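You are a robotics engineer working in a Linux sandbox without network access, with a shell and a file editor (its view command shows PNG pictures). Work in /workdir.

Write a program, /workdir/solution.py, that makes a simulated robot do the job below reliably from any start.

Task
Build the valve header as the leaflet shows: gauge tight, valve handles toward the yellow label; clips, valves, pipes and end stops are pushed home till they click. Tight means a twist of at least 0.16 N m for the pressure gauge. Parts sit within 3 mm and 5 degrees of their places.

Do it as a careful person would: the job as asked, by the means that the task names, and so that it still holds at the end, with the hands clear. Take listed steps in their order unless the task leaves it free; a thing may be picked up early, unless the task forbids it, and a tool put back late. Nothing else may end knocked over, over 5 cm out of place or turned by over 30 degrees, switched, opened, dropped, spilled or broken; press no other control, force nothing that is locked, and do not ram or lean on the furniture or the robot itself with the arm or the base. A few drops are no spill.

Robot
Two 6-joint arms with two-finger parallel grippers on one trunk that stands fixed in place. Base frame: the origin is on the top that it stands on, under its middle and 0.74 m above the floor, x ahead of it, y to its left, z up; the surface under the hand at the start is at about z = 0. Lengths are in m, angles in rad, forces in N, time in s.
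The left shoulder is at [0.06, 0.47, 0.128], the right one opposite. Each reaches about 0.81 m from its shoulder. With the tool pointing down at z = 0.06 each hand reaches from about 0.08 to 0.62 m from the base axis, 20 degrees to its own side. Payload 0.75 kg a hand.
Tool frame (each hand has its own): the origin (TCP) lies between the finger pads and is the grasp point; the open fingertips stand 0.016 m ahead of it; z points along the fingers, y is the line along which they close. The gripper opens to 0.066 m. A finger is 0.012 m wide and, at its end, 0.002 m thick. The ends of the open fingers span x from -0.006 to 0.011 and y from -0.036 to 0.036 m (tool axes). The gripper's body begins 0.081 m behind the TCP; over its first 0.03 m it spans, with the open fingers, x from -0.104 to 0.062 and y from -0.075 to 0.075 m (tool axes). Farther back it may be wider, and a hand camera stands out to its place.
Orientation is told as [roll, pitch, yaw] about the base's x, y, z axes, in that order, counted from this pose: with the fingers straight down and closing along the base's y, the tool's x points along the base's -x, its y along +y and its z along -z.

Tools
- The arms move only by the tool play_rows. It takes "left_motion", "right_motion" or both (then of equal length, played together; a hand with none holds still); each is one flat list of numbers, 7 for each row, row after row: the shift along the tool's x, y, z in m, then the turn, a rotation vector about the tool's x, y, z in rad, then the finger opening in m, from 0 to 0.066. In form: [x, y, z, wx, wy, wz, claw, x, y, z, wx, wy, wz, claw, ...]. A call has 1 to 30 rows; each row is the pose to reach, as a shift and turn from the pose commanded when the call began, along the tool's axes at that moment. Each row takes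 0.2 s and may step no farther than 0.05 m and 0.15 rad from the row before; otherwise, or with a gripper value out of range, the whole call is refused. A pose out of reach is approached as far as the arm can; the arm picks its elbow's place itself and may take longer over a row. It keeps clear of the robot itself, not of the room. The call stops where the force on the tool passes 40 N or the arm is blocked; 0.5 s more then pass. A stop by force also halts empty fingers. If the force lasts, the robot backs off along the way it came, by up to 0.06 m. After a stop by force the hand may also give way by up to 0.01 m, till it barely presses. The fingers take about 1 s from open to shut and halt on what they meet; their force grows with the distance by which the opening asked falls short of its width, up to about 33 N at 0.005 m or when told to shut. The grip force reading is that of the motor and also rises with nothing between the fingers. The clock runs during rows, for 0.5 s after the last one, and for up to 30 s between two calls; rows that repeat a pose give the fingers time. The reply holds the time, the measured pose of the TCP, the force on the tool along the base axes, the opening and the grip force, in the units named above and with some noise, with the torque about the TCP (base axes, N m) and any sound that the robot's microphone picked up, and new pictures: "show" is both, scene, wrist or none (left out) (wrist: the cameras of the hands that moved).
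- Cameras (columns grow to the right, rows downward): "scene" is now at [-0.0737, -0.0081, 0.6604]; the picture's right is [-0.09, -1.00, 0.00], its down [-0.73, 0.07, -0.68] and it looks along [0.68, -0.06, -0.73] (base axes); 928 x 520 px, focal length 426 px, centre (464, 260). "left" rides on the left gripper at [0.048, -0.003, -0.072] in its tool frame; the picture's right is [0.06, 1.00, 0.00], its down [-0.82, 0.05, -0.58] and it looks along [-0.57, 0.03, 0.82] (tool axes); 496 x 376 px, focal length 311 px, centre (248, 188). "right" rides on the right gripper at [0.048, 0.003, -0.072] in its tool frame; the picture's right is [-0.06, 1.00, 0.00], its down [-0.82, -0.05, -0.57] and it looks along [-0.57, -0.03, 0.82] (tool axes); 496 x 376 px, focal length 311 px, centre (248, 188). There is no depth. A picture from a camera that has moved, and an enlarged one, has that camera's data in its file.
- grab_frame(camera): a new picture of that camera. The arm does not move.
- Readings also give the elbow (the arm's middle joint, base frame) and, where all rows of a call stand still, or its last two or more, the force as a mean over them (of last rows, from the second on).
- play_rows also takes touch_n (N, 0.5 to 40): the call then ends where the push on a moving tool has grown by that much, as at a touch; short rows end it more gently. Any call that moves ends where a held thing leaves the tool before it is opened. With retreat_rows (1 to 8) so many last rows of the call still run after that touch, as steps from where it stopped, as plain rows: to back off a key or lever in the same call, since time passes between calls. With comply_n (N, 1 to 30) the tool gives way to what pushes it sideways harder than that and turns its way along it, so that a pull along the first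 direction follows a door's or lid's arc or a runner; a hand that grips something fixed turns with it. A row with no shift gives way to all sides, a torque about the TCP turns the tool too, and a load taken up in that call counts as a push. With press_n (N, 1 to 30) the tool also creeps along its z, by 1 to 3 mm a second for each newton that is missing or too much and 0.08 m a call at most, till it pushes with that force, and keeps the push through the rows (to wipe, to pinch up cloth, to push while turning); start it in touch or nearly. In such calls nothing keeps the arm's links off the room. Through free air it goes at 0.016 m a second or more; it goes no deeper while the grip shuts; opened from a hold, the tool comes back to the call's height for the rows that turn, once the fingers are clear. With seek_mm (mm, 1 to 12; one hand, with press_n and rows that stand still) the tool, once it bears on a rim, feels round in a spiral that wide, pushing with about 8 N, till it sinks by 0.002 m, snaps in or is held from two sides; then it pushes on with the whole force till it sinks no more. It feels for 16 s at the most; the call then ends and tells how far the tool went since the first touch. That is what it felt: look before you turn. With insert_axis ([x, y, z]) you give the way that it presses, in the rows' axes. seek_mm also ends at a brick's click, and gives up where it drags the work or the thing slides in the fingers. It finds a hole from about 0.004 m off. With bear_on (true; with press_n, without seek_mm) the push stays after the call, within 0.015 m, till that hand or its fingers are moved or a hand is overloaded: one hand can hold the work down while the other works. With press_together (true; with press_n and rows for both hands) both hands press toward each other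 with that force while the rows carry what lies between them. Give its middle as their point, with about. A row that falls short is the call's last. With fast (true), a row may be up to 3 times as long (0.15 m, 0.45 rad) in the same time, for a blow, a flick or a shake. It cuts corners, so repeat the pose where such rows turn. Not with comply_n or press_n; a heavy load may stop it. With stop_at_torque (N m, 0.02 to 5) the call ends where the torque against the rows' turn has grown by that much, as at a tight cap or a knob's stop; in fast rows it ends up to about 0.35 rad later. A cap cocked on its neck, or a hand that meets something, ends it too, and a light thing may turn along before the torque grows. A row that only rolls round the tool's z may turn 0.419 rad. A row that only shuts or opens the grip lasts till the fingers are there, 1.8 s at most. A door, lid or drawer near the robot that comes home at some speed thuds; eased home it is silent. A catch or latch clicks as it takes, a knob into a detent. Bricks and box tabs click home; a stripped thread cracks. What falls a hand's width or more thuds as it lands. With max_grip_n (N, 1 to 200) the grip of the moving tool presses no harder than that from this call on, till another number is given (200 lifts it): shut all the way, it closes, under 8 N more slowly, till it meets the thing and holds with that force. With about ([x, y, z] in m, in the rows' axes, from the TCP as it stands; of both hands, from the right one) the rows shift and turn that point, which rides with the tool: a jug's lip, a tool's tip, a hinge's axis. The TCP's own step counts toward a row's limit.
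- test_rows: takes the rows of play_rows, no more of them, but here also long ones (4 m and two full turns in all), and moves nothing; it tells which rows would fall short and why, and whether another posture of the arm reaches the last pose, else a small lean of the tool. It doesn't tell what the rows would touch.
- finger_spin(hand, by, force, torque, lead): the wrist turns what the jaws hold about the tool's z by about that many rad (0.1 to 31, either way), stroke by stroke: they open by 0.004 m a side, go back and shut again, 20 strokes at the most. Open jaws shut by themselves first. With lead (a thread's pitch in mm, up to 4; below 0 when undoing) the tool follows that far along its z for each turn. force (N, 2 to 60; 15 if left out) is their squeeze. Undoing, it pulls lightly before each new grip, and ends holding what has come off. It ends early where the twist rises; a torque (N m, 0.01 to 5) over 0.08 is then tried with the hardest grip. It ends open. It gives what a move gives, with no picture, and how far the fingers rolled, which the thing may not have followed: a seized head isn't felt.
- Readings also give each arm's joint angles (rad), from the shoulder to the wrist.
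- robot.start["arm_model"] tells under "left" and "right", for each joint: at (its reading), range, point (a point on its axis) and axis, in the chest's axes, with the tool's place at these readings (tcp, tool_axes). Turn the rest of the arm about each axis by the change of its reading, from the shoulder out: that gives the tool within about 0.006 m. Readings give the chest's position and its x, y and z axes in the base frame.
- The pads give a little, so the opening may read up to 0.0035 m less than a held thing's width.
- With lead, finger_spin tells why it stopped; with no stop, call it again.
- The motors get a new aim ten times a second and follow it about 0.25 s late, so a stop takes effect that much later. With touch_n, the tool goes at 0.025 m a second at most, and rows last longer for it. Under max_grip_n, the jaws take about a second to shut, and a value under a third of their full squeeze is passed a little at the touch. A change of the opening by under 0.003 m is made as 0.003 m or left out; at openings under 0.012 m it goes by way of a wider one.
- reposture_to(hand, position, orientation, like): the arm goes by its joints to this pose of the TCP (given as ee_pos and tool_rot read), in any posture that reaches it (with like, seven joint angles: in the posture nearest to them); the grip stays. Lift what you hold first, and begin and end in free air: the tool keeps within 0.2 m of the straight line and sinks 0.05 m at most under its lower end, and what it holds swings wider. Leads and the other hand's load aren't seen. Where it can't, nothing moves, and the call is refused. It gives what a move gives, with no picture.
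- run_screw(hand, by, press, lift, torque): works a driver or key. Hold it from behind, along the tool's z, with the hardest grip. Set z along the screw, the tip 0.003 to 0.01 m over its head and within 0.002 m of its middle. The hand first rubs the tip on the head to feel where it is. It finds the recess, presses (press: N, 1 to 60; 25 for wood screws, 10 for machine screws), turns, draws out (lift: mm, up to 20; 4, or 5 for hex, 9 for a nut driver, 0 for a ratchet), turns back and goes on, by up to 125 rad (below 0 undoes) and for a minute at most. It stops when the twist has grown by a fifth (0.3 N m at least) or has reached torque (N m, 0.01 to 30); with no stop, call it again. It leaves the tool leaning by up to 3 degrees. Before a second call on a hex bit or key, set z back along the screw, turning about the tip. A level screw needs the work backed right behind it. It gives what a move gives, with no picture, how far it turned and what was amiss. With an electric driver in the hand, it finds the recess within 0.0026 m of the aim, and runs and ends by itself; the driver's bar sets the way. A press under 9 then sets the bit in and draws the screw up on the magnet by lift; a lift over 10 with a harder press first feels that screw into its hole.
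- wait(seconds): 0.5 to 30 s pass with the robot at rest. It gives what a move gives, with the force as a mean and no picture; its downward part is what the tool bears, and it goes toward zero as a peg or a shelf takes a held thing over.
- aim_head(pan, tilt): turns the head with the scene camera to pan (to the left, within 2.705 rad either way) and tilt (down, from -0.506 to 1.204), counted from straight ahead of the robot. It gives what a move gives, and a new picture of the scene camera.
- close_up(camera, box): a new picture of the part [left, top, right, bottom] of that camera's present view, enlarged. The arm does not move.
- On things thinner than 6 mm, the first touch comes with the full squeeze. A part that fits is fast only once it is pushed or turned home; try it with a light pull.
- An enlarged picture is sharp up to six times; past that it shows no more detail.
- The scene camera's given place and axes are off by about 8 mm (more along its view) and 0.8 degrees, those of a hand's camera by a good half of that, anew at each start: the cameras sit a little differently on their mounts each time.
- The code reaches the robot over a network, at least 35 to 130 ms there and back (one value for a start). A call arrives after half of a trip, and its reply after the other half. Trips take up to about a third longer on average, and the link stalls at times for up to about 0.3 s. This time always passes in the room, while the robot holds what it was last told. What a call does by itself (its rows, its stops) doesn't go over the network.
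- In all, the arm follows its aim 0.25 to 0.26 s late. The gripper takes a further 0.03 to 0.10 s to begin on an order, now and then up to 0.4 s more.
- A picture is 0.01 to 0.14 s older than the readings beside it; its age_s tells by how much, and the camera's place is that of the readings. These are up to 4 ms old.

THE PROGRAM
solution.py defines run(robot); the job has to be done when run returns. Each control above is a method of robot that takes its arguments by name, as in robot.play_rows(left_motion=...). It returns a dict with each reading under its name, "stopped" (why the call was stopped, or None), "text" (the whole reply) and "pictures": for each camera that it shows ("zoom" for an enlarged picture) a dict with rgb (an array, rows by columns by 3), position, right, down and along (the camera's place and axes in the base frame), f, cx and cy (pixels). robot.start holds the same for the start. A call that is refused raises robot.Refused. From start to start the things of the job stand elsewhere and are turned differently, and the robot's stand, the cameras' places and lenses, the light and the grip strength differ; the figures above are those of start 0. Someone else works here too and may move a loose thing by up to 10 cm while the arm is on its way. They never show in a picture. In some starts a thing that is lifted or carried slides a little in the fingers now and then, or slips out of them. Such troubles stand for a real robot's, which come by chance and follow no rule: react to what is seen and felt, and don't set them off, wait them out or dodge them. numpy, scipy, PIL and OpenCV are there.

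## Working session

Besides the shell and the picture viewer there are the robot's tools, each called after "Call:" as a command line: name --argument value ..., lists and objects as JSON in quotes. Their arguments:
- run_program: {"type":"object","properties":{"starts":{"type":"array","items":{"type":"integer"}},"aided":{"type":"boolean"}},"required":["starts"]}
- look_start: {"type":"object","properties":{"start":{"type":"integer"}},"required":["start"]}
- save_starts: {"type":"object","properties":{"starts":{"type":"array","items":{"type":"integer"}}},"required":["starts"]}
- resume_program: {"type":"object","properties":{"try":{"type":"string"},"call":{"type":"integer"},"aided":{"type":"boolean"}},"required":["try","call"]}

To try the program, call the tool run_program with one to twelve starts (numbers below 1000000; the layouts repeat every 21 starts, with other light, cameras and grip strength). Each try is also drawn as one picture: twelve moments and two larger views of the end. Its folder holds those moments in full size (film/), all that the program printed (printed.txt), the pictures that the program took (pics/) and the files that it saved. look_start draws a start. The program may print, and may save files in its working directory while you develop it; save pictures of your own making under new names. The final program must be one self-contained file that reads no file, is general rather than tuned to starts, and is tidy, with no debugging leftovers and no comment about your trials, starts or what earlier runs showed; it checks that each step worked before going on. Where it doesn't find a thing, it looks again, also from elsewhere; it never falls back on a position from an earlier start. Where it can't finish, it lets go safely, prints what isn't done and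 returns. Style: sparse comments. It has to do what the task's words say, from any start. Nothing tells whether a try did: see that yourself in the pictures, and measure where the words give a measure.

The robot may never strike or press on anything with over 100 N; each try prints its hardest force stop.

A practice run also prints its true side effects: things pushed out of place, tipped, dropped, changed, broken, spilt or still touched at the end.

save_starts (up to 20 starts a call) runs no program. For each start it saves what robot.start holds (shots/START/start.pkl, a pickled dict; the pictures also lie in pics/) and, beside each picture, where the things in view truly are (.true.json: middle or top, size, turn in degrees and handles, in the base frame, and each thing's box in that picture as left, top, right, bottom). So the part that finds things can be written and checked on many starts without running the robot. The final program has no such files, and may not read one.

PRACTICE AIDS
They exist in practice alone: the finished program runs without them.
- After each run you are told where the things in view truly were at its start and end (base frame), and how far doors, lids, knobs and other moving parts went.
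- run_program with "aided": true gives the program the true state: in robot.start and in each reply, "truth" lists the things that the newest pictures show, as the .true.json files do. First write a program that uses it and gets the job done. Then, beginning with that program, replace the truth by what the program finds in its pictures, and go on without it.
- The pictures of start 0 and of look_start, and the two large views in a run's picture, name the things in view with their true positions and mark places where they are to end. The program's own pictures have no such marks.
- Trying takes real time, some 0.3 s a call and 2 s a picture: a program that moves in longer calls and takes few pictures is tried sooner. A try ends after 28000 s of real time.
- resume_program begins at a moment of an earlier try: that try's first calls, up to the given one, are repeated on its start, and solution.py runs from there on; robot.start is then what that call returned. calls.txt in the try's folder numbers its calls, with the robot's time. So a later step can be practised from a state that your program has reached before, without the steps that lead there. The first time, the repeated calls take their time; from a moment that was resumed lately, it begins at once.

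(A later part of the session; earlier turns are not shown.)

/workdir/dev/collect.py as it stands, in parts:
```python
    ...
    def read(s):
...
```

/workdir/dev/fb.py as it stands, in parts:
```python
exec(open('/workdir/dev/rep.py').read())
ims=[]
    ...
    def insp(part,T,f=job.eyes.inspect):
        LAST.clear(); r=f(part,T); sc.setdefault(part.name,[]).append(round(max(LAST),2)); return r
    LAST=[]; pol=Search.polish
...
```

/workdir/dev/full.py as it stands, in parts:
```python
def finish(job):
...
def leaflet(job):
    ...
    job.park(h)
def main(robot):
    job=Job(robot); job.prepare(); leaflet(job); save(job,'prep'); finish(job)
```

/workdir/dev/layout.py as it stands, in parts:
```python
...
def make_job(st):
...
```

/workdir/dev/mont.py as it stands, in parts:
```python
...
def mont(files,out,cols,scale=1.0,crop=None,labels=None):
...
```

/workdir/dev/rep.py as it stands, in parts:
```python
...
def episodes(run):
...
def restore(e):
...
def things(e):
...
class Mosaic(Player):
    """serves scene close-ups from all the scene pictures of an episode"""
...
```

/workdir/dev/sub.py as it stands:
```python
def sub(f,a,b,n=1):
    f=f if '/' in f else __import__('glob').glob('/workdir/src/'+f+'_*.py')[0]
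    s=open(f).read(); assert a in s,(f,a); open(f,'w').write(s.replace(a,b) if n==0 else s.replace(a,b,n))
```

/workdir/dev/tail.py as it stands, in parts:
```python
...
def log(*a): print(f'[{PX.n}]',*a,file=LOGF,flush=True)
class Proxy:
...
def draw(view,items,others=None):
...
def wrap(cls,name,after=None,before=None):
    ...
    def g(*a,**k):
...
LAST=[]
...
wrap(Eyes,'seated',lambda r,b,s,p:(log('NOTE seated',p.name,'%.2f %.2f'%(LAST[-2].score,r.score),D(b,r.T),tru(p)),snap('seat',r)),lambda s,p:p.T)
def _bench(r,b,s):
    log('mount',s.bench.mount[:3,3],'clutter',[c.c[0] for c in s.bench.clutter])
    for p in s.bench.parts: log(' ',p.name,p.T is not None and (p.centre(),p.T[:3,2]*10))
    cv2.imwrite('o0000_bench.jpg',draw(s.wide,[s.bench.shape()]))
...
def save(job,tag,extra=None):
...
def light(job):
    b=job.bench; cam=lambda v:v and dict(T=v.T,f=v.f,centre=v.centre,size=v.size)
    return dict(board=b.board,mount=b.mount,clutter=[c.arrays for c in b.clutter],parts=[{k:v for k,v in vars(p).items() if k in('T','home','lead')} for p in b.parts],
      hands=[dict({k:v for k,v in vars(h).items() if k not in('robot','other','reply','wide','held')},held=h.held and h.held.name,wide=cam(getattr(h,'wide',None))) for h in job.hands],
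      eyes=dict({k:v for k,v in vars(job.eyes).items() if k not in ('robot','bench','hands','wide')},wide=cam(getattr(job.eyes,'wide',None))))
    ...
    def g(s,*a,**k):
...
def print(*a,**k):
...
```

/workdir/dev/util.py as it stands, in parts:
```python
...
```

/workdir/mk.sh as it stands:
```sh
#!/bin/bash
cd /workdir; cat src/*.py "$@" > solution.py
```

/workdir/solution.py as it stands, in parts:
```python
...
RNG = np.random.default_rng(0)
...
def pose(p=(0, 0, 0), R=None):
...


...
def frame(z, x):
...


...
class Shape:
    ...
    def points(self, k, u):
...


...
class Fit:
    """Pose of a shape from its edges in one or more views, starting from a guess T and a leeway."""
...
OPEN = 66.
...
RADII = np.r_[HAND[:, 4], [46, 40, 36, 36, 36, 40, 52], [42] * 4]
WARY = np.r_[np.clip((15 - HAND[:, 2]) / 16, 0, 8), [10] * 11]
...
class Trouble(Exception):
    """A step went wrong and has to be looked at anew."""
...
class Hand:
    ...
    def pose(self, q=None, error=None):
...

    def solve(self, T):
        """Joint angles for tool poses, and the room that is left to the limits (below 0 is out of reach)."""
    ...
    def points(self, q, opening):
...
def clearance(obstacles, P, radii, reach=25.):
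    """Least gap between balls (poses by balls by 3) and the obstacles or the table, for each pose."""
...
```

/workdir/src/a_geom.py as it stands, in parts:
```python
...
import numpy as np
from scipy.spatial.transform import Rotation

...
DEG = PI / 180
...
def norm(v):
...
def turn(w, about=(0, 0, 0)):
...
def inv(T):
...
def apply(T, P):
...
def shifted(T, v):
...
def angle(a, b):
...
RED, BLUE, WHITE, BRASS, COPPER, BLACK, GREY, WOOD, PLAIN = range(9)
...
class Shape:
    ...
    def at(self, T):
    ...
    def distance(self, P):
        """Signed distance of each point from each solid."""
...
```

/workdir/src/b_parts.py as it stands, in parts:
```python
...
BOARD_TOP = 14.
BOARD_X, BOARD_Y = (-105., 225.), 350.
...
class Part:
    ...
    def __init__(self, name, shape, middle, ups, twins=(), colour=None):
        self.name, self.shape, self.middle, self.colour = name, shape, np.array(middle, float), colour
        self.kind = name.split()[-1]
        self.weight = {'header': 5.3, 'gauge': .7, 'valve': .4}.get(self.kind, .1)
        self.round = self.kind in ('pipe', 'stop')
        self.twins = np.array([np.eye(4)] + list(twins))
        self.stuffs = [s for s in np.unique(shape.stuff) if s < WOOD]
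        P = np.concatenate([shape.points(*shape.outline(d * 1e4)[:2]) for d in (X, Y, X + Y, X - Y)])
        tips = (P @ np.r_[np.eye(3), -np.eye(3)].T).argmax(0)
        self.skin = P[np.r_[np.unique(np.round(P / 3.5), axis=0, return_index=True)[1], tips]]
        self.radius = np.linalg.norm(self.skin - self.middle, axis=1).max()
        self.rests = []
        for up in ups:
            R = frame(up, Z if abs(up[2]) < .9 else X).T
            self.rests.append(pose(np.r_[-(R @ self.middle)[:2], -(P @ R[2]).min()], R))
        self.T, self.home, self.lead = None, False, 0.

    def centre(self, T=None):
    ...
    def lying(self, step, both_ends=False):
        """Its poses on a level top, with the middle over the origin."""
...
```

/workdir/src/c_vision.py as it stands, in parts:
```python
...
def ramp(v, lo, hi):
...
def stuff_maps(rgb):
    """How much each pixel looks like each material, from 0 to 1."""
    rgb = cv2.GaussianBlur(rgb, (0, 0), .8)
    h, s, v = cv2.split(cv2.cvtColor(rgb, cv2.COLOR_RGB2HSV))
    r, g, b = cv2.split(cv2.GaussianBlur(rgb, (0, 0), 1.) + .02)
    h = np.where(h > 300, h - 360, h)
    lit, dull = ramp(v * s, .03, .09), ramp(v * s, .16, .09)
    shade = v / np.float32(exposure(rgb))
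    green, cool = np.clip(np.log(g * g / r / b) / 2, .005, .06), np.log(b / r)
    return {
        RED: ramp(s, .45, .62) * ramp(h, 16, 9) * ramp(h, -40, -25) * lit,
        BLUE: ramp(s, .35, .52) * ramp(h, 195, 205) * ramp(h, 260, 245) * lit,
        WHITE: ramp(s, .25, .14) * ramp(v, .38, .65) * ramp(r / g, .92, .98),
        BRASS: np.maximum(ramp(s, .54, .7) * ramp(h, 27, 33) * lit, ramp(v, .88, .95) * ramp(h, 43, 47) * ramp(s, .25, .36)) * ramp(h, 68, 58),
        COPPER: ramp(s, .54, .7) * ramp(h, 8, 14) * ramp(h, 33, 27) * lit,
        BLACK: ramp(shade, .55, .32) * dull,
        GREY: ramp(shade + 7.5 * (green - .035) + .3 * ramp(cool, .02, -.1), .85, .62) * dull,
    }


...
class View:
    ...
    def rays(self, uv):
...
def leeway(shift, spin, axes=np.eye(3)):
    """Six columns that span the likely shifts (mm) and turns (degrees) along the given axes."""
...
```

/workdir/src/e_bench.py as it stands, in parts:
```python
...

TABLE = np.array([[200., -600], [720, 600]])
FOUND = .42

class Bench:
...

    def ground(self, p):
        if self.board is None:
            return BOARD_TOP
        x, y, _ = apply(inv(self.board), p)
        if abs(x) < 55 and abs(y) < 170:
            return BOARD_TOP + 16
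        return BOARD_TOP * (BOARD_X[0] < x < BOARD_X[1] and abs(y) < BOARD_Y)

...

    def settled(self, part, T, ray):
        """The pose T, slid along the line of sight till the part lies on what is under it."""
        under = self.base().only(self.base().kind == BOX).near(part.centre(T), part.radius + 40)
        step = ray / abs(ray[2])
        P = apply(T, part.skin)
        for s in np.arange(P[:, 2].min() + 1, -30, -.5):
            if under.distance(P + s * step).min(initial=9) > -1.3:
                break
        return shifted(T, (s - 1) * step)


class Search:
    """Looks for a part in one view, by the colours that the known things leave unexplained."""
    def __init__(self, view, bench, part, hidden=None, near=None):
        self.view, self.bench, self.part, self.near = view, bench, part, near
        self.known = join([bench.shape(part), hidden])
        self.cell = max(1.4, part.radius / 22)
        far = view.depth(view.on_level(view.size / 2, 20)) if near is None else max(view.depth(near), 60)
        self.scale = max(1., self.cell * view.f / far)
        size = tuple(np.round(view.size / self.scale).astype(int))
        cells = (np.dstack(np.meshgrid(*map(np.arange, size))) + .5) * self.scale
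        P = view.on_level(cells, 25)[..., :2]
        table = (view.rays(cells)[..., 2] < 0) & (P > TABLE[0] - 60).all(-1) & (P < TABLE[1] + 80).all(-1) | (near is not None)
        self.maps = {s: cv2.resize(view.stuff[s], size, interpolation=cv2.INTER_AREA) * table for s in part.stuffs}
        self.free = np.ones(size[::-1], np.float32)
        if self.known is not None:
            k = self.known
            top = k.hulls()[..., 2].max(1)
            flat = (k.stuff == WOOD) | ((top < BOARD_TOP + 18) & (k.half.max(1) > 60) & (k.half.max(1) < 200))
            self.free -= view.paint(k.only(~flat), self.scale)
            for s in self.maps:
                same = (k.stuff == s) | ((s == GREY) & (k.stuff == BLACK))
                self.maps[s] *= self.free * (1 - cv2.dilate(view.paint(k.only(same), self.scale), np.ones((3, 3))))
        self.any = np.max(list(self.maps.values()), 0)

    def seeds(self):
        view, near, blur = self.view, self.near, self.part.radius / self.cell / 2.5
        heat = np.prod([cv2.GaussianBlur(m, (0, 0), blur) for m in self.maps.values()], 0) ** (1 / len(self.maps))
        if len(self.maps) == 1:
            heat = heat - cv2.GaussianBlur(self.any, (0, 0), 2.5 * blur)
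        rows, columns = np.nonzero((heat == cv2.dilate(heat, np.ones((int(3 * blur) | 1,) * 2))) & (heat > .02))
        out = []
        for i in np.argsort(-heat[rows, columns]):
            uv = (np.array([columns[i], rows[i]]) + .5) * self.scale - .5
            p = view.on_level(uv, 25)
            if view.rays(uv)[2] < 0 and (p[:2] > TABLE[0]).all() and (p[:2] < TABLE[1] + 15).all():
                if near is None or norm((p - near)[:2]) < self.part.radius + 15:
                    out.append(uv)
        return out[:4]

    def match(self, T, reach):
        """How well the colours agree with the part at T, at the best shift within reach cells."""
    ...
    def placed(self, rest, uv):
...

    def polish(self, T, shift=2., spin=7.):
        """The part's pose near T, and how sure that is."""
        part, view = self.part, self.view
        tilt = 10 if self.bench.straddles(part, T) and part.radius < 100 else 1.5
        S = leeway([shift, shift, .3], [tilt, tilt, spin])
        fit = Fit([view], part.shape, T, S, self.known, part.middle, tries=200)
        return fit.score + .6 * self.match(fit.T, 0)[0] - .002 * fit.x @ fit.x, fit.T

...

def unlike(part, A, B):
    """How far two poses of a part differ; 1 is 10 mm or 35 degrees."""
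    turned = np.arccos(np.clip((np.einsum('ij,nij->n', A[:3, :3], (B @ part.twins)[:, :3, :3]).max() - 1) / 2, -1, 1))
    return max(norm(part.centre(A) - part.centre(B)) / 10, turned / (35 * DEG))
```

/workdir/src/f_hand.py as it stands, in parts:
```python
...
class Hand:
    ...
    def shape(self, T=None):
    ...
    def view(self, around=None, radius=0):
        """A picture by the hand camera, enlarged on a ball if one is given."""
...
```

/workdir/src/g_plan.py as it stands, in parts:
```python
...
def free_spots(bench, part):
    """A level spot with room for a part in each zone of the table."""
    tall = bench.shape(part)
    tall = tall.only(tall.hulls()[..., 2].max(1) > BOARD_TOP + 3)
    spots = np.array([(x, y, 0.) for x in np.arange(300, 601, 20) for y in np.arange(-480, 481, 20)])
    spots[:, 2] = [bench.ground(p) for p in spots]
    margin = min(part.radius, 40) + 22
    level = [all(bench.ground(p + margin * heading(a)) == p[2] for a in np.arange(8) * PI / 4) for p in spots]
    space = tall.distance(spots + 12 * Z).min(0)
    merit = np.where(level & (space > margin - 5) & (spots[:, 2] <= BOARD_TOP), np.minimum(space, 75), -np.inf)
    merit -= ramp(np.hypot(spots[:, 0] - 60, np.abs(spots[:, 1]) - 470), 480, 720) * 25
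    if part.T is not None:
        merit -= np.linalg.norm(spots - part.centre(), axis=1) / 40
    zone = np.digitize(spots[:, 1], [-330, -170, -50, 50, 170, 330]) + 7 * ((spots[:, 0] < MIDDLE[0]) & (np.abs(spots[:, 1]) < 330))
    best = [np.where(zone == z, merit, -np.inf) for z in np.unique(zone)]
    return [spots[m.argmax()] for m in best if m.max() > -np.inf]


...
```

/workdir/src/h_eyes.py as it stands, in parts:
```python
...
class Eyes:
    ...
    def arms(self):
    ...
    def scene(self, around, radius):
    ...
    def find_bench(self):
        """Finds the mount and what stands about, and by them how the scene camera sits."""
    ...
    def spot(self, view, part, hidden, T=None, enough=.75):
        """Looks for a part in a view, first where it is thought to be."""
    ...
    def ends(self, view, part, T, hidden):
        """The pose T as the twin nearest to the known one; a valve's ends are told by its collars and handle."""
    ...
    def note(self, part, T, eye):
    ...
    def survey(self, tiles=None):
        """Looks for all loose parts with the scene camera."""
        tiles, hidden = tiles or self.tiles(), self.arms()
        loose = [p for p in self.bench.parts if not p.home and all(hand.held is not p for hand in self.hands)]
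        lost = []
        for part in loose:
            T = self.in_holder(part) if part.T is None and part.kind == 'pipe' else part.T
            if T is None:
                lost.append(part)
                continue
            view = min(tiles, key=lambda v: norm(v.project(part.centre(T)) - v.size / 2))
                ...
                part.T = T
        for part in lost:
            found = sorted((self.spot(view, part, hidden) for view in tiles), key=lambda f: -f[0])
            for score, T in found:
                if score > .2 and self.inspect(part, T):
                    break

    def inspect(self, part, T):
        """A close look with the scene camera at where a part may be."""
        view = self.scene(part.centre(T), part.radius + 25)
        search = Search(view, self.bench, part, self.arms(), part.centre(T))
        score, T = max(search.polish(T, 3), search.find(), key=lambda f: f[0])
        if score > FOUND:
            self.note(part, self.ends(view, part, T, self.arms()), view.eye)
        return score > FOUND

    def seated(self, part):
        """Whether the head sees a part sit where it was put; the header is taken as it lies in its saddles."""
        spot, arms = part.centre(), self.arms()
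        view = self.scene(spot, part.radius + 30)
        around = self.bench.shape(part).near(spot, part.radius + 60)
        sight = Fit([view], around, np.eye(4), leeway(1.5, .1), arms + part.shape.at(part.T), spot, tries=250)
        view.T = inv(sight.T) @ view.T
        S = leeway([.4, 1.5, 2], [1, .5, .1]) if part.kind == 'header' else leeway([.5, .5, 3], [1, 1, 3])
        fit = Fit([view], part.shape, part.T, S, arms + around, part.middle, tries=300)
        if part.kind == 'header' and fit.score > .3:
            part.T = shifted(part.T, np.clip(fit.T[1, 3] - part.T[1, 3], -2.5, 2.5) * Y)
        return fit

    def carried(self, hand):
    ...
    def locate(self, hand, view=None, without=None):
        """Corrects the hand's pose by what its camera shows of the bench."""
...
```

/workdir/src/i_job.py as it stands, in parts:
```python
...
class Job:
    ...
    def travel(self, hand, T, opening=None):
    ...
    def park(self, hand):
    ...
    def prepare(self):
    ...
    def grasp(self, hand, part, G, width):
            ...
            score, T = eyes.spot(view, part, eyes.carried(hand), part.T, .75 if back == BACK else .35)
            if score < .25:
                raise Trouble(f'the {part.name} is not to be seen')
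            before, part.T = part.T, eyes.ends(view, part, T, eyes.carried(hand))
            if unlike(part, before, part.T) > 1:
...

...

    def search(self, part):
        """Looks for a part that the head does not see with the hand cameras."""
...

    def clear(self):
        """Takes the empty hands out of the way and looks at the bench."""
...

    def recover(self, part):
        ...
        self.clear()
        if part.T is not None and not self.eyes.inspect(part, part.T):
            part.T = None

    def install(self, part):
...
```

View /tmp/m.png

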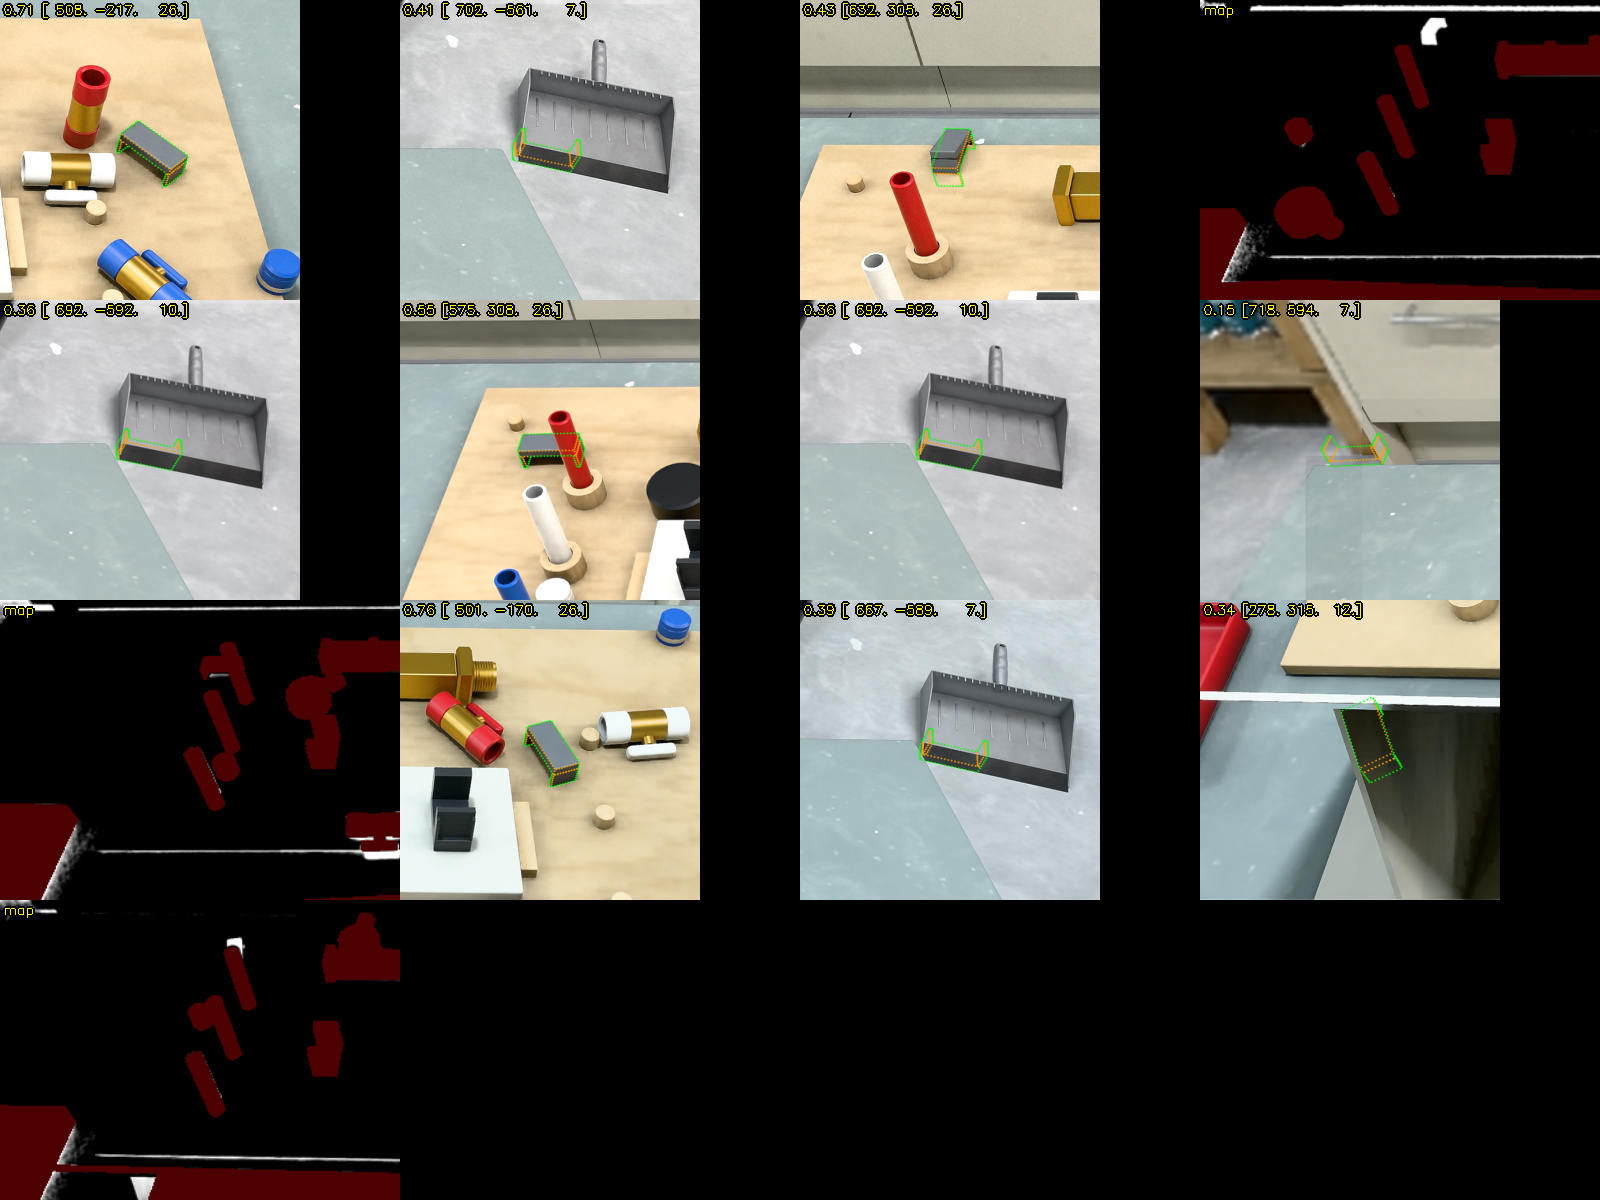

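```bash
cd /workdir && cat > /tmp/e.py <<'E'
exec(open('dev/sub.py').read())
f='src/e_bench.py'
sub('src/a_geom.py',"from scipy.spatial","from scipy.optimize import linprog\nfrom scipy.spatial")
sub(f,"TABLE = np.array([[200., -600], [720, 600]])\nFOUND = .42","TABLE = np.array([[200., -550], [690, 550]])\nFOUND = .48")
s=open(f).read()
i=s.index("    def ground(self, p)"); j=s.index("    def settled(")
s=s[:i]+'''    def ground(self, P):
        if self.board is None:
            return BOARD_TOP + 0 * P[..., 0]
        x, y, _ = apply(inv(self.board), P).T
        on_board = (BOARD_X[0] < x) & (x < BOARD_X[1]) & (np.abs(y) < BOARD_Y)
        return BOARD_TOP * on_board + 16 * ((np.abs(x) < 55) & (np.abs(y) < 170))

    def on_table(self, p):
        return (p[:2] > TABLE[0]).all() and (p[:2] < TABLE[1]).all() and all(c.distance(p[None]).min() > 25 for c in self.clutter[:1])

    def straddles(self, part, T):
        return np.ptp(self.ground(apply(T, part.skin))) > 0

    def tipped(self, part, T):
        """How a part at T comes to rest, hanging over an edge if need be."""
        for _ in range(3):
            c, P = part.centre(T), apply(T, part.skin)
            lift = np.c_[np.ones(len(P)), np.cross(P - c, Z)[:, :2]]
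            z, *w = linprog([1, 0, 0], -lift, P[:, 2] - self.ground(P), bounds=[(None, None), (-.2, .2), (-.2, .2)]).x
            T = shifted(turn([*w, 0], c) @ T, z * Z)
        return T

'''+s[j:]
i=s.index("    def polish("); j=s.index("def unlike(")
s=s[:i]+'''    def tippings(self, T):
        """T, and the ways in which the part may hang over an edge nearby."""
        part, out = self.part, [T]
        ray = part.centre(T) - self.view.eye
        for v in (0 * X, 9 * X, -9 * X, 9 * Y, -9 * Y):
            if part.radius < 100 and self.bench.straddles(part, shifted(T, v)):
                A = shifted(self.bench.tipped(part, shifted(T, v)), -v)
                sink = (part.centre(A) - part.centre(T))[2]
                if all(angle(A[2, :3], B[2, :3]) > 8 * DEG for B in out):
                    out.append(shifted(A, sink * (ray / ray[2] - Z)))
        return out

    def polish(self, T, shift=2., spin=7., tilt=1.5):
        """The part's pose near T, and how sure that is."""
        part = self.part
        tilt = max(tilt, 7 * (part.radius < 100 and self.bench.straddles(part, T)))
        S = leeway([shift, shift, .3], [tilt, tilt, spin])
        fit = Fit([self.view], part.shape, T, S, self.known, part.middle, tries=200)
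        return fit.score + .6 * self.match(fit.T, 0)[0] - .002 * fit.x @ fit.x, fit.T

    def candidates(self):
        """The best pose at each likely place, the surest first."""
        step = 7.5 if self.part.radius > 100 else 15
        places = []
        for uv in self.seeds():
            matches = [(*self.match(self.placed(rest, uv), 16), rest) for rest in self.part.lying(step)]
            places.append(sorted(((s, self.placed(rest, uv + shift)) for s, shift, rest in matches), key=lambda g: -g[0]))
        least, out = max([.08] + [.4 * guesses[0][0] for guesses in places]), []
        for guesses in places:
            chosen = []
            for score, T in guesses:
                alike = [C for C in chosen if norm(C[2, :3] - T[2, :3]) < .1]
                if score > max(least, .55 * guesses[0][0]) and len(alike) < 2 and all(unlike(self.part, T, C) > 1 for C in chosen):
                    chosen.append(T)
            poses = [A for i, T in enumerate(chosen) for A in (self.tippings(T) if i < 3 else [T])]
            out.append(surest(self.polish(T, self.cell * 1.5, step / 2) for T in poses))
        return sorted((f for f in out if f[1] is not None and self.bench.on_table(self.part.centre(f[1]))), key=lambda f: -f[0])

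    def find(self):
        """The surest pose; a part that fits badly may lean on something."""
        score, T = surest(self.candidates())
        if .2 < score < .6:
            leaning = surest(self.polish(T, 3, 10, 14) for _ in range(3))
            if leaning[0] > score + .1:
                return leaning
        return score, T


def surest(found):
    return max(found, key=lambda f: f[0], default=(0., None))


'''+s[j:]
open(f,'w').write(s)
sub(f,"(P > TABLE[0] - 60).all(-1) & (P < TABLE[1] + 80).all(-1)","(P > TABLE[0] - 60).all(-1) & (P < TABLE[1] + 60).all(-1)")
sub(f,"""            if view.rays(uv)[2] < 0 and (p[:2] > TABLE[0]).all() and (p[:2] < TABLE[1] + 15).all():
                if near is None or norm((p - near)[:2]) < self.part.radius + 15:
                    out.append(uv)
""","""            if view.rays(uv)[2] < 0 and self.bench.on_table(p) and (near is None or norm((p - near)[:2]) < self.part.radius + 15):
                out.append(uv)
""")
f='src/h_eyes.py'
sub(f,"""            found = sorted((self.spot(view, part, hidden) for view in tiles), key=lambda f: -f[0])
            for score, T in found:
                if score > .2 and self.inspect(part, T):
                    break
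""","""            found = [f for view in tiles for f in Search(view, self.bench, part, hidden).candidates() if f[0] > .2]
            part.hints = [T for _, T in sorted(found, key=lambda f: -f[0])[:3]]
            any(self.inspect(part, T) for T in part.hints)
""")
sub(f,"max(search.polish(T, 3), search.find(), key=lambda f: f[0])","surest([search.polish(T, 3), search.find()])")
sub('src/b_parts.py',"self.T, self.home, self.lead = None, False, 0.","self.T, self.home, self.lead, self.hints = None, False, 0., []")
E
python3 /tmp/e.py; grep -n "ground(\|straddles\|TABLE" src/g_plan.py src/h_eyes.py src/i_job.py
sed -i 's/round(max(LAST),2)/round(float(max(LAST)),2)/' dev/fb.py
python3 dev/fb.py 037_start44 037_start46 037_start47 037_start49 > /tmp/o1 & python3 dev/fb.py 037_start51 037_start52 037_start60 > /tmp/o2; wait; cat /tmp/o1 /tmp/o2
```

```text
src/g_plan.py:89:    spots[:, 2] = [bench.ground(p) for p in spots]
src/g_plan.py:91:    level = [all(bench.ground(p + margin * heading(a)) == p[2] for a in np.arange(8) * PI / 4) for p in spots]
src/g_plan.py:111:            if i and (near.distance(skin + v).min(initial=9) < least or bench.ground(part.centre() + v) != bench.ground(part.centre())):
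src/g_plan.py:170:                if stays and tall.distance(apply(T, part.skin[::3])).min() > 8 and not self.bench.straddles(part, T):
037_start44 12s | hhe [0.89] | bva [0.84] | wva [0.8] | rva [0.9] | gga [0.8] | fcl [0.85] d3 t19/19 | scl [0.71] d2 t0/0 | bst [0.96] | wst [0.68] | rst [0.92]
037_start46 13s | hhe [0.79] | bva [0.8] | wva [0.65] | rva [0.89] | gga [0.73] d29 | fcl [0.84] d2 t18/19 | scl [0.48, 0.57] d3 t0/1 | bst [0.95] | wst [0.63] | rst [0.94]
037_start47 12s | hhe [0.86] | bva [0.87] | wva [0.74] | rva [0.89] | gga [0.9] | fcl [0.76] d5 t0/0 | scl [0.59] d4 t0/0 | bst [0.96] | wst [0.65] | rst [1.0]
037_start49 11s | hhe None LOST | bva [0.85] | wva [0.74] | rva [0.67] | gga [0.66] | fcl [0.66] d4 t0/1 | scl [0.61] d1 t0/1 | bst [0.97] | wst [0.76] | rst [0.93]
037_start51 11s | hhe None LOST | bva [0.85] | wva [0.73] | rva [0.82] | gga [0.71] | fcl [0.69] d1 t0/1 | scl [0.62] d5 t0/139 | bst [0.95] | wst [0.6] | rst [0.98]
037_start52 11s | hhe None LOST | bva [0.86] | wva [0.69] | rva [0.78] | gga [0.66] | fcl [0.74] d3 t0/1 | scl [0.69] d0 t0/0 | bst None LOST | wst [0.73] | rst [0.9]
037_start60 13s | hhe [0.83] | bva [1.01] | wva [0.8] | rva [0.84] | gga [0.68] | fcl [0.7] d1 t0/0 | scl [0.68] d0 t0/0 | bst [1.01] | wst [0.82] | rst [0.85]
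```

```bash
cd /workdir && cat > /tmp/e.py <<'E'
exec(open('dev/sub.py').read())
f='src/e_bench.py'
sub(f,"""    def on_table(self, p):
        return (p[:2] > TABLE[0]).all() and (p[:2] < TABLE[1]).all() and all(c.distance(p[None]).min() > 25 for c in self.clutter[:1])
""","""    def on_table(self, p, slack=0):
        inside = (p[:2] > TABLE[0] - slack).all() and (p[:2] < TABLE[1] + slack).all()
        return inside and all(leaflet.distance(p[None]).min() > 25 for leaflet in self.clutter[:1])
""")
sub(f,"self.bench.on_table(p) and (near","self.bench.on_table(p, self.part.radius / 4) and (near")
E
python3 /tmp/e.py
python3 dev/fb.py 037_start46 037_start49 > /tmp/o1 & python3 dev/fb.py 037_start51 037_start52 > /tmp/o2; wait; cat /tmp/o1 /tmp/o2
```

```text
037_start46 12s | hhe [0.79] | bva [0.79] | wva [0.65] | rva [0.89] | gga [0.73] d29 | fcl [0.83] d2 t18/19 | scl [0.53] d338 t0/115 | bst [0.95] | wst [0.63] | rst [0.94]
037_start49 13s | hhe [0.79] | bva [0.85] | wva [0.74] | rva [0.73] | gga [0.66] | fcl [0.7] d1 t0/1 | scl [0.66] d4 t0/1 | bst [0.97] | wst [0.76] | rst [0.93]
037_start51 12s | hhe [0.84] | bva [0.85] | wva [0.73] | rva [0.82] | gga [0.71] | fcl [0.86] d2 t0/0 | scl [0.69] d1 t0/1 | bst [0.95] | wst [0.61] | rst [0.98]
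037_start52 12s | hhe [0.82] | bva [0.86] | wva [0.69] | rva [0.78] | gga [0.66] | fcl [0.74] d3 t0/1 | scl [0.7] d0 t0/0 | bst None LOST | wst [0.73] | rst [0.92]
```

View /tmp/m46.png

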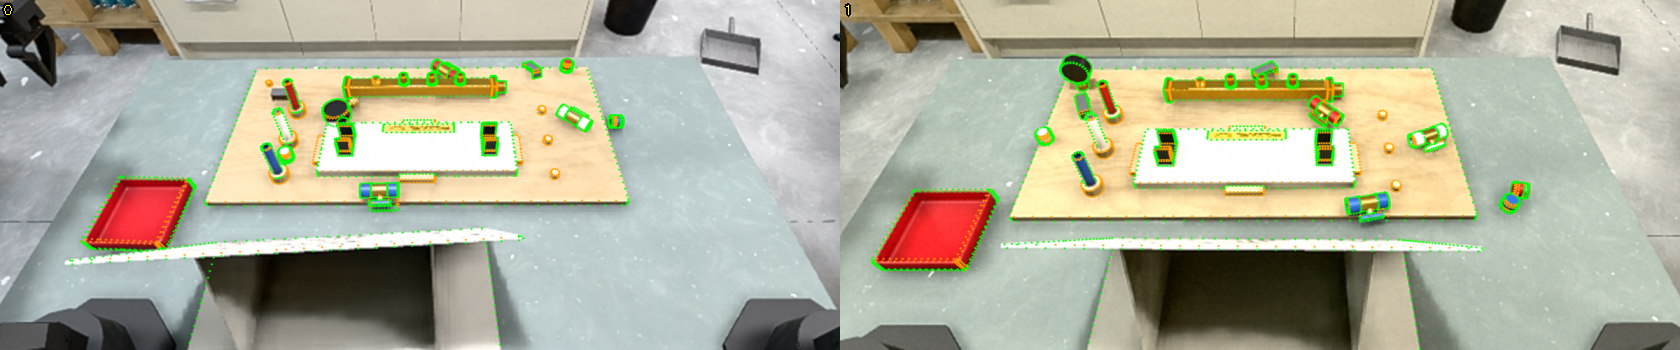

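```bash
cd /workdir && cat > /tmp/a.py <<'E'
exec(open('/workdir/dev/rep.py').read())
ims=[];lab=[]
for run in ('037_start46','037_start49','037_start52'):
    e=episodes(run)[0]; job,a,k=restore(e); job.eyes.robot=Mosaic(e); ey=job.eyes
    def insp(part,T,f=ey.inspect):
        if part.kind=='gauge':
            view=ey.scene(part.centre(T),part.radius+25); S=Search(view,job.bench,part,ey.arms(),part.centre(T))
            R=[]; pol=S.polish
            def p2(*a,**k): r=pol(*a,**k); R.append(r); return r
            S.polish=p2; S.find(); R.sort(key=lambda r:-r[0])
            for sc,A in R[:4]:
                ims.append(cv2.resize(draw(view,[part.shape.at(A)])[:,204:724],(300,300),interpolation=cv2.INTER_AREA)); lab.append(f'{sc:.2f} m{S.match(A,0)[0]:.2f} x{A[2,0]:.1f} z{A[2,2]:.1f}')
            ims.append(cv2.resize((np.dstack([view.stuff[BLACK],view.stuff[BLACK],np.maximum(view.stuff[BLACK],view.stuff[BRASS])])*255).astype(np.uint8)[:,204:724],(300,300))); lab.append('')
        return f(part,T)
    ey.inspect=insp; ey.find_bench()
mont(ims,'/tmp/m.png',5,1,labels=lab)
E
python3 /tmp/a.py
```

```text
(no output)
```

View /tmp/m.png

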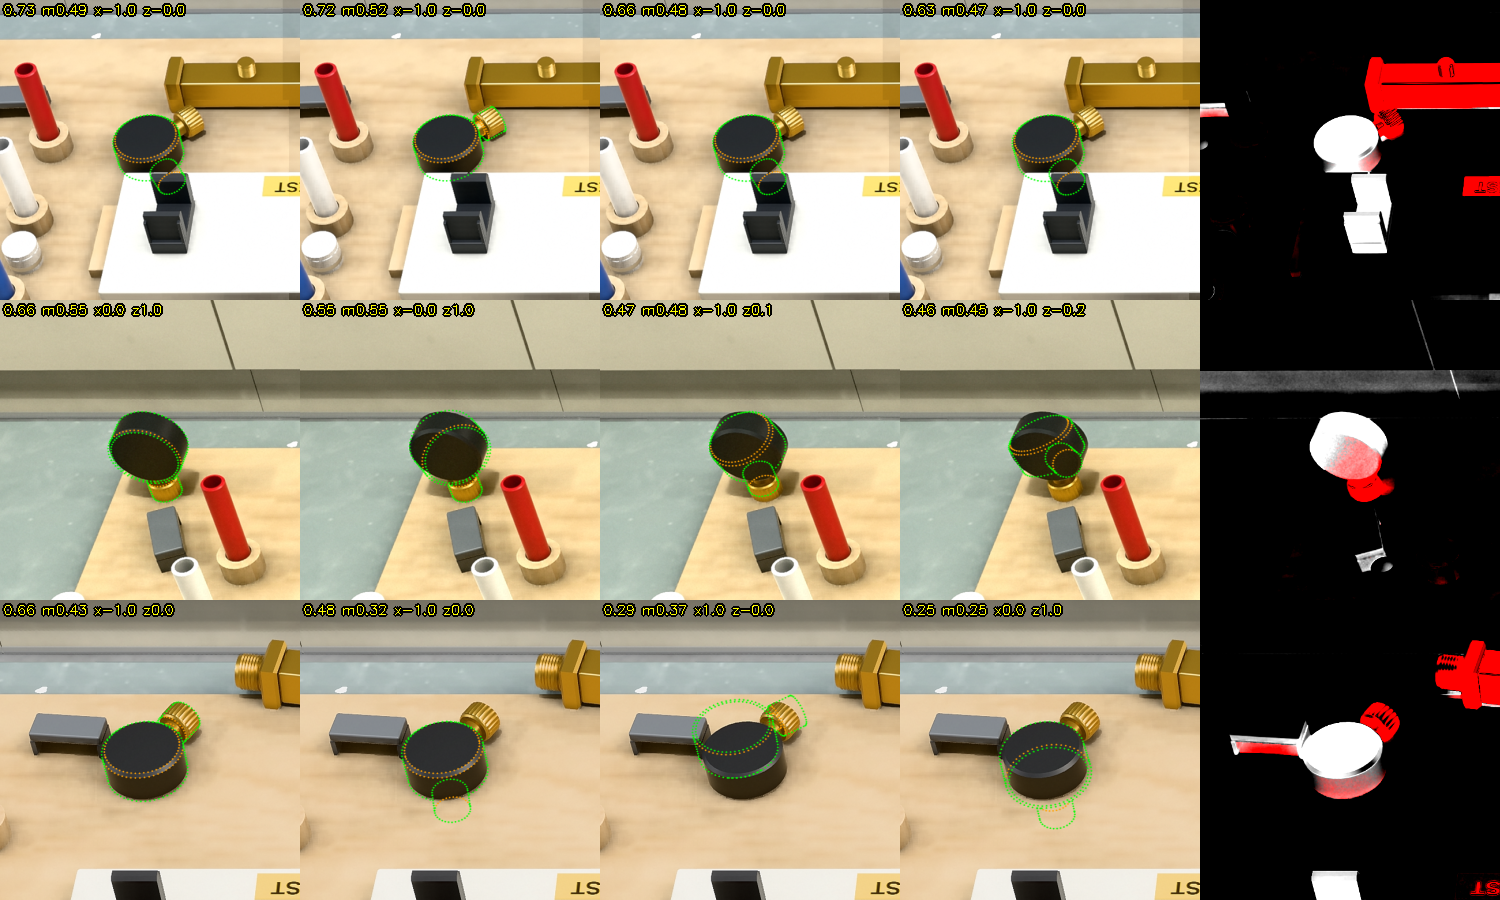

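```bash
cd /workdir && cat > /tmp/e.py <<'E'
exec(open('dev/sub.py').read())
f='src/e_bench.py'
sub(f,"FOUND = .48","FOUND, SURE = .48, .65")
sub(f,"""        return fit.score + .6 * self.match(fit.T, 0)[0] - .002 * fit.x @ fit.x, fit.T
""","""        return fit.score + .6 * self.match(fit.T, 0)[0] - .002 * fit.x @ fit.x - 1.5 * self.buried(fit.T), fit.T

    def buried(self, T):
        \"\"\"The share of the part that would lie inside other things.\"\"\"
        if self.known is None or self.part.kind == 'pipe':
            return 0
        near = self.known.near(self.part.centre(T), self.part.radius)
        return ramp(near.distance(apply(T, self.part.skin)).min(0, initial=0), -3, -6).mean()
""")
f='src/c_vision.py'
sub(f,"ramp(h, 27, 33) * lit,","ramp(h, 27, 33) * (1 - dull),")
sub(f,"ramp(h, 33, 27) * lit,","ramp(h, 33, 27) * (1 - dull),")
f='src/h_eyes.py'
s=open(f).read()
i=s.index("            any(self.inspect(part, T)"); j=s.index("    def seated(")
s=s[:i]+'''            self.inspect(part, part.hints)

    def inspect(self, part, poses):
        """Close looks with the scene camera at where a part may be."""
        found = [(FOUND, None, None)]
        for T in poses:
            view = self.scene(part.centre(T), part.radius + 25)
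            search = Search(view, self.bench, part, self.arms(), part.centre(T))
            found.append((*surest([search.polish(T, 3), search.find()]), view))
            if found[-1][0] > SURE:
                break
        _, T, view = surest(found)
        if T is None:
            part.T = None
        else:
            self.note(part, self.ends(view, part, T, self.arms()), view.eye)

'''+s[j:]
open(f,'w').write(s)
sub('src/i_job.py',"""        if part.T is not None and not self.eyes.inspect(part, part.T):
            part.T = None
""","""        if part.T is not None:
            self.eyes.inspect(part, [part.T])
""")
E
python3 /tmp/e.py
python3 dev/fb.py 037_start44 037_start46 037_start47 037_start49 > /tmp/o1 & python3 dev/fb.py 037_start51 037_start52 037_start60 > /tmp/o2; wait; cat /tmp/o1 /tmp/o2
```

```text
037_start44 11s | hhe [0.89] | bva [0.85] | wva [0.82] | rva [0.9] | gga [0.8] | fcl [0.85] d3 t19/19 | scl [0.71] d2 t0/0 | bst [0.96] | wst [0.68] | rst [0.92]
037_start46 13s | hhe [0.8] | bva [0.82] | wva [0.66] | rva [0.9] | gga [0.73] | fcl [0.84] d2 t18/19 | scl [0.57] d3 t0/0 | bst [0.95] | wst [0.62] | rst [0.94]
037_start47 12s | hhe [0.87] | bva [0.89] | wva [0.75] | rva [0.89] | gga [0.91] | fcl [0.76] d5 t0/0 | scl [0.59] d4 t0/0 | bst [0.96] | wst [0.65] | rst [1.0]
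037_start49 13s | hhe [0.79] | bva [0.86] | wva [0.75] | rva [0.73] | gga [0.66] | fcl [0.7] d1 t0/1 | scl [0.66] d4 t0/1 | bst [0.97] | wst [0.76] | rst [0.93]
037_start51 12s | hhe [0.86] | bva [0.85] | wva [0.75] | rva [0.83] | gga [0.71] | fcl [0.82] d5 t0/8 | scl [0.69] d1 t0/1 | bst [0.95] | wst [0.61] | rst [0.98]Traceback (most recent call last):
  File "/workdir/dev/fb.py", line 10, in <module>
    job.eyes.find_bench(); Search.polish=pol
    ~~~~~~~~~~~~~~~~~~~^^
  File "/workdir/src/h_eyes.py", line 51, in find_bench
    self.survey(tiles)
    ~~~~~~~~~~~^^^^^^^
  File "/workdir/src/h_eyes.py", line 105, in survey
    self.inspect(part, part.hints)
    ~~~~~~~~~~~~^^^^^^^^^^^^^^^^^^
  File "/workdir/dev/fb.py", line 6, in insp
    LAST.clear(); r=f(part,T); sc.setdefault(part.name,[]).append(round(float(max(LAST)),2)); return r
                                                                              ~~~^^^^^^
ValueError: max() iterable argument is empty
```

```bash
cd /workdir && cat > /tmp/e.py <<'E'
exec(open('dev/sub.py').read())
f='src/h_eyes.py'
s=open(f).read()
i=s.index("        for part in lost:"); j=s.index("    def seated(")
s=s[:i]+'''        for part in lost:
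            self.inspect(part, self.scan(tiles, part, hidden))

    def scan(self, views, part, hidden):
        found = [f for view in views for f in Search(view, self.bench, part, hidden).candidates() if f[0] > .2]
        part.hints = [T for _, T in sorted(found, key=lambda f: -f[0])[:3]]
        return part.hints

    def inspect(self, part, poses, hand=None):
        """Close looks at where a part may be, from the head or from a hand."""
        look, hidden = (hand.view, self.carried(hand)) if hand else (self.scene, self.arms())
        found = [(FOUND, None, None)]
        for T in poses:
            view = look(part.centre(T), part.radius + 25)
            search = Search(view, self.bench, part, hidden, part.centre(T))
            score, T = surest([search.polish(T, 3), search.find()])
            if score > SURE or all(norm(part.centre(T) - p) > 25 for p in part.missed):
                found.append((score, T, view))
            if score > SURE:
                break
        _, T, view = surest(found)
        if T is None:
            part.T = None
        else:
            self.note(part, self.ends(view, part, T, hidden), view.eye)

'''+s[j:]
open(f,'w').write(s)
sub('src/b_parts.py',"self.T, self.home, self.lead, self.hints = None, False, 0., []","self.T, self.home, self.lead = None, False, 0.\n        self.hints, self.missed = [], []")
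f='src/i_job.py'
sub(f,"""            if score < .25:
""","""            if score < .25:
                part.missed.append(part.centre())
""")
s=open(f).read()
i=s.index("    def search(self, part)"); j=s.index("    def clear(self)")
s=s[:i]+'''    def overlook(self, p):
        """Brings a hand camera as straight over a point as it will go."""
        hand = self.hands[int(p[1] < 0)]
        self.park(hand.other)
        aside = np.c_[RNG.normal(size=(600, 2)) * 110, RNG.uniform(240, 330, 600)]
        tools = np.array([pose(p + v, frame(-v, RNG.normal(size=3))) for v in aside]) @ inv(hand.lens)
        q, room = hand.solve(tools)
        free = (room > .2) & (clearance(self.bench.shape(), hand.points(q, OPEN), RADII + WARY) > 20)
        cost = np.linalg.norm(aside[:, :2], axis=1) + 30 * np.abs(q - hand.q).max(1)
        self.travel(hand, tools[np.where(free, cost, np.inf).argmin()], OPEN)
        return hand

    def search(self, part):
        """Looks for a part that the head does not see with the hand cameras."""
        places = [np.array([x, side * y, 20.]) for side in (1, -1) for y in (130, 390) for x in (580, 380)]
        for p in [part.centre(T) for T in part.hints] + places:
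            hand = self.overlook(p)
            self.eyes.inspect(part, self.eyes.scan([self.eyes.locate(hand)], part, self.eyes.carried(hand)), hand)
            if part.T is not None:
                return
        part.missed = []
        raise Trouble(f'the {part.name} is not to be found')

'''+s[j:]
open(f,'w').write(s)
s=open('dev/full.py').read()
open('dev/full.py','w').write("def main(robot):\n    job=Job(robot); job.prepare(); save(job,'prep'); finish(job)\n")
sub('dev/tail.py',"if k in('T','home','lead')}","if k in('T','home','lead','hints','missed')}")
sub('dev/tail.py',"def _bench(","wrap(Eyes,'inspect',lambda r,b,s,p,poses,h=None:log('  inspect',p.name,len(poses),h and h.name,p.T is not None and (p.centre(),p.T[:3,2]*10)))\ndef _bench(")
sub('dev/fb.py',"max(LAST)","max(LAST+[0])")
E
python3 /tmp/e.py
cat > /tmp/a.py <<'E'
__name__='x'
exec(open('/workdir/dev/layout.py').read())
job=make_job(2)
for h in job.hands: h.follow=lambda path,*a,h=h,**k:setattr(h,'q',path[-1])
for p in [np.array([x, side * y, 20.]) for side in (1, -1) for y in (130, 390) for x in (580, 380)]+[np.array([660,0,20.])]:
    t=time.time(); h=job.overlook(p); print(p,h.name,(h.pose()@h.lens)[:3,3]-p,h.q,h.pose()[2,3].round(),round(time.time()-t,1))
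E
python3 /tmp/a.py; ./mk.sh dev/tail.py dev/full.py; python3 -c "import ast;ast.parse(open('solution.py').read())"
```

```text
[580. 130.  20.] left [ -4.85  39.22 258.72] [0.37 0.56 1.05 0.65 1.09 2.06] 193.0 0.1
[380. 130.  20.] left [ -8.59  -2.2  327.21] [0.67 0.04 1.53 0.43 1.11 2.23] 261.0 0.1
[580. 390.  20.] left [  6.15 -10.26 282.15] [0.04 0.29 1.33 0.39 1.09 2.28] 216.0 0.2
[380. 390.  20.] left [  4.63 -16.3  276.19] [-0.01 -0.23  1.98  0.55  1.22  1.72] 210.0 0.1
[ 580. -130.   20.] right [-12.71  -1.17 270.3 ] [ 0.71  0.59  0.93 -0.44  1.13 -2.42] 204.0 0.1
[ 380. -130.   20.] right [  4.46   8.47 272.2 ] [ 1.02  0.17  1.55 -0.55  1.14 -2.08] 206.0 0.1
[ 580. -390.   20.] right [  0.84   5.24 298.22] [ 0.23  0.21  1.41 -0.25  0.96 -2.79] 232.0 0.0
[ 380. -390.   20.] right [-17.21  15.57 317.38] [ 0.53 -0.47  2.09 -0.48  1.02 -2.43] 251.0 0.0
[660.   0.  20.] left [-113.09  163.16  316.85] [0.34 0.59 0.93 1.01 1.17 1.37] 264.0 0.2
```

```bash
cd /workdir && cat > /tmp/e.py <<'E'
exec(open('dev/sub.py').read())
sub('src/h_eyes.py',"if score > SURE or all(norm(part.centre(T) - p) > 25 for p in part.missed):","if score > SURE or score > FOUND and all(norm(part.centre(T) - p) > 25 for p in part.missed):")
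E
python3 /tmp/e.py; ./mk.sh dev/tail.py dev/full.py; python3 dev/fb.py 037_start52; df -h /workdir | tail -1; du -sh runs
```

```text
037_start52 11s | hhe [0.82] | bva [0.86] | wva [0.7] | rva [0.78] | gga [0.66] | fcl [0.74] d3 t0/1 | scl [0.69] d0 t0/0 | bst [0.0] LOST | wst [0.73] | rst [0.91]
/dev/vda        252G  3.8G   78G   5% /
2.2G	runs
```

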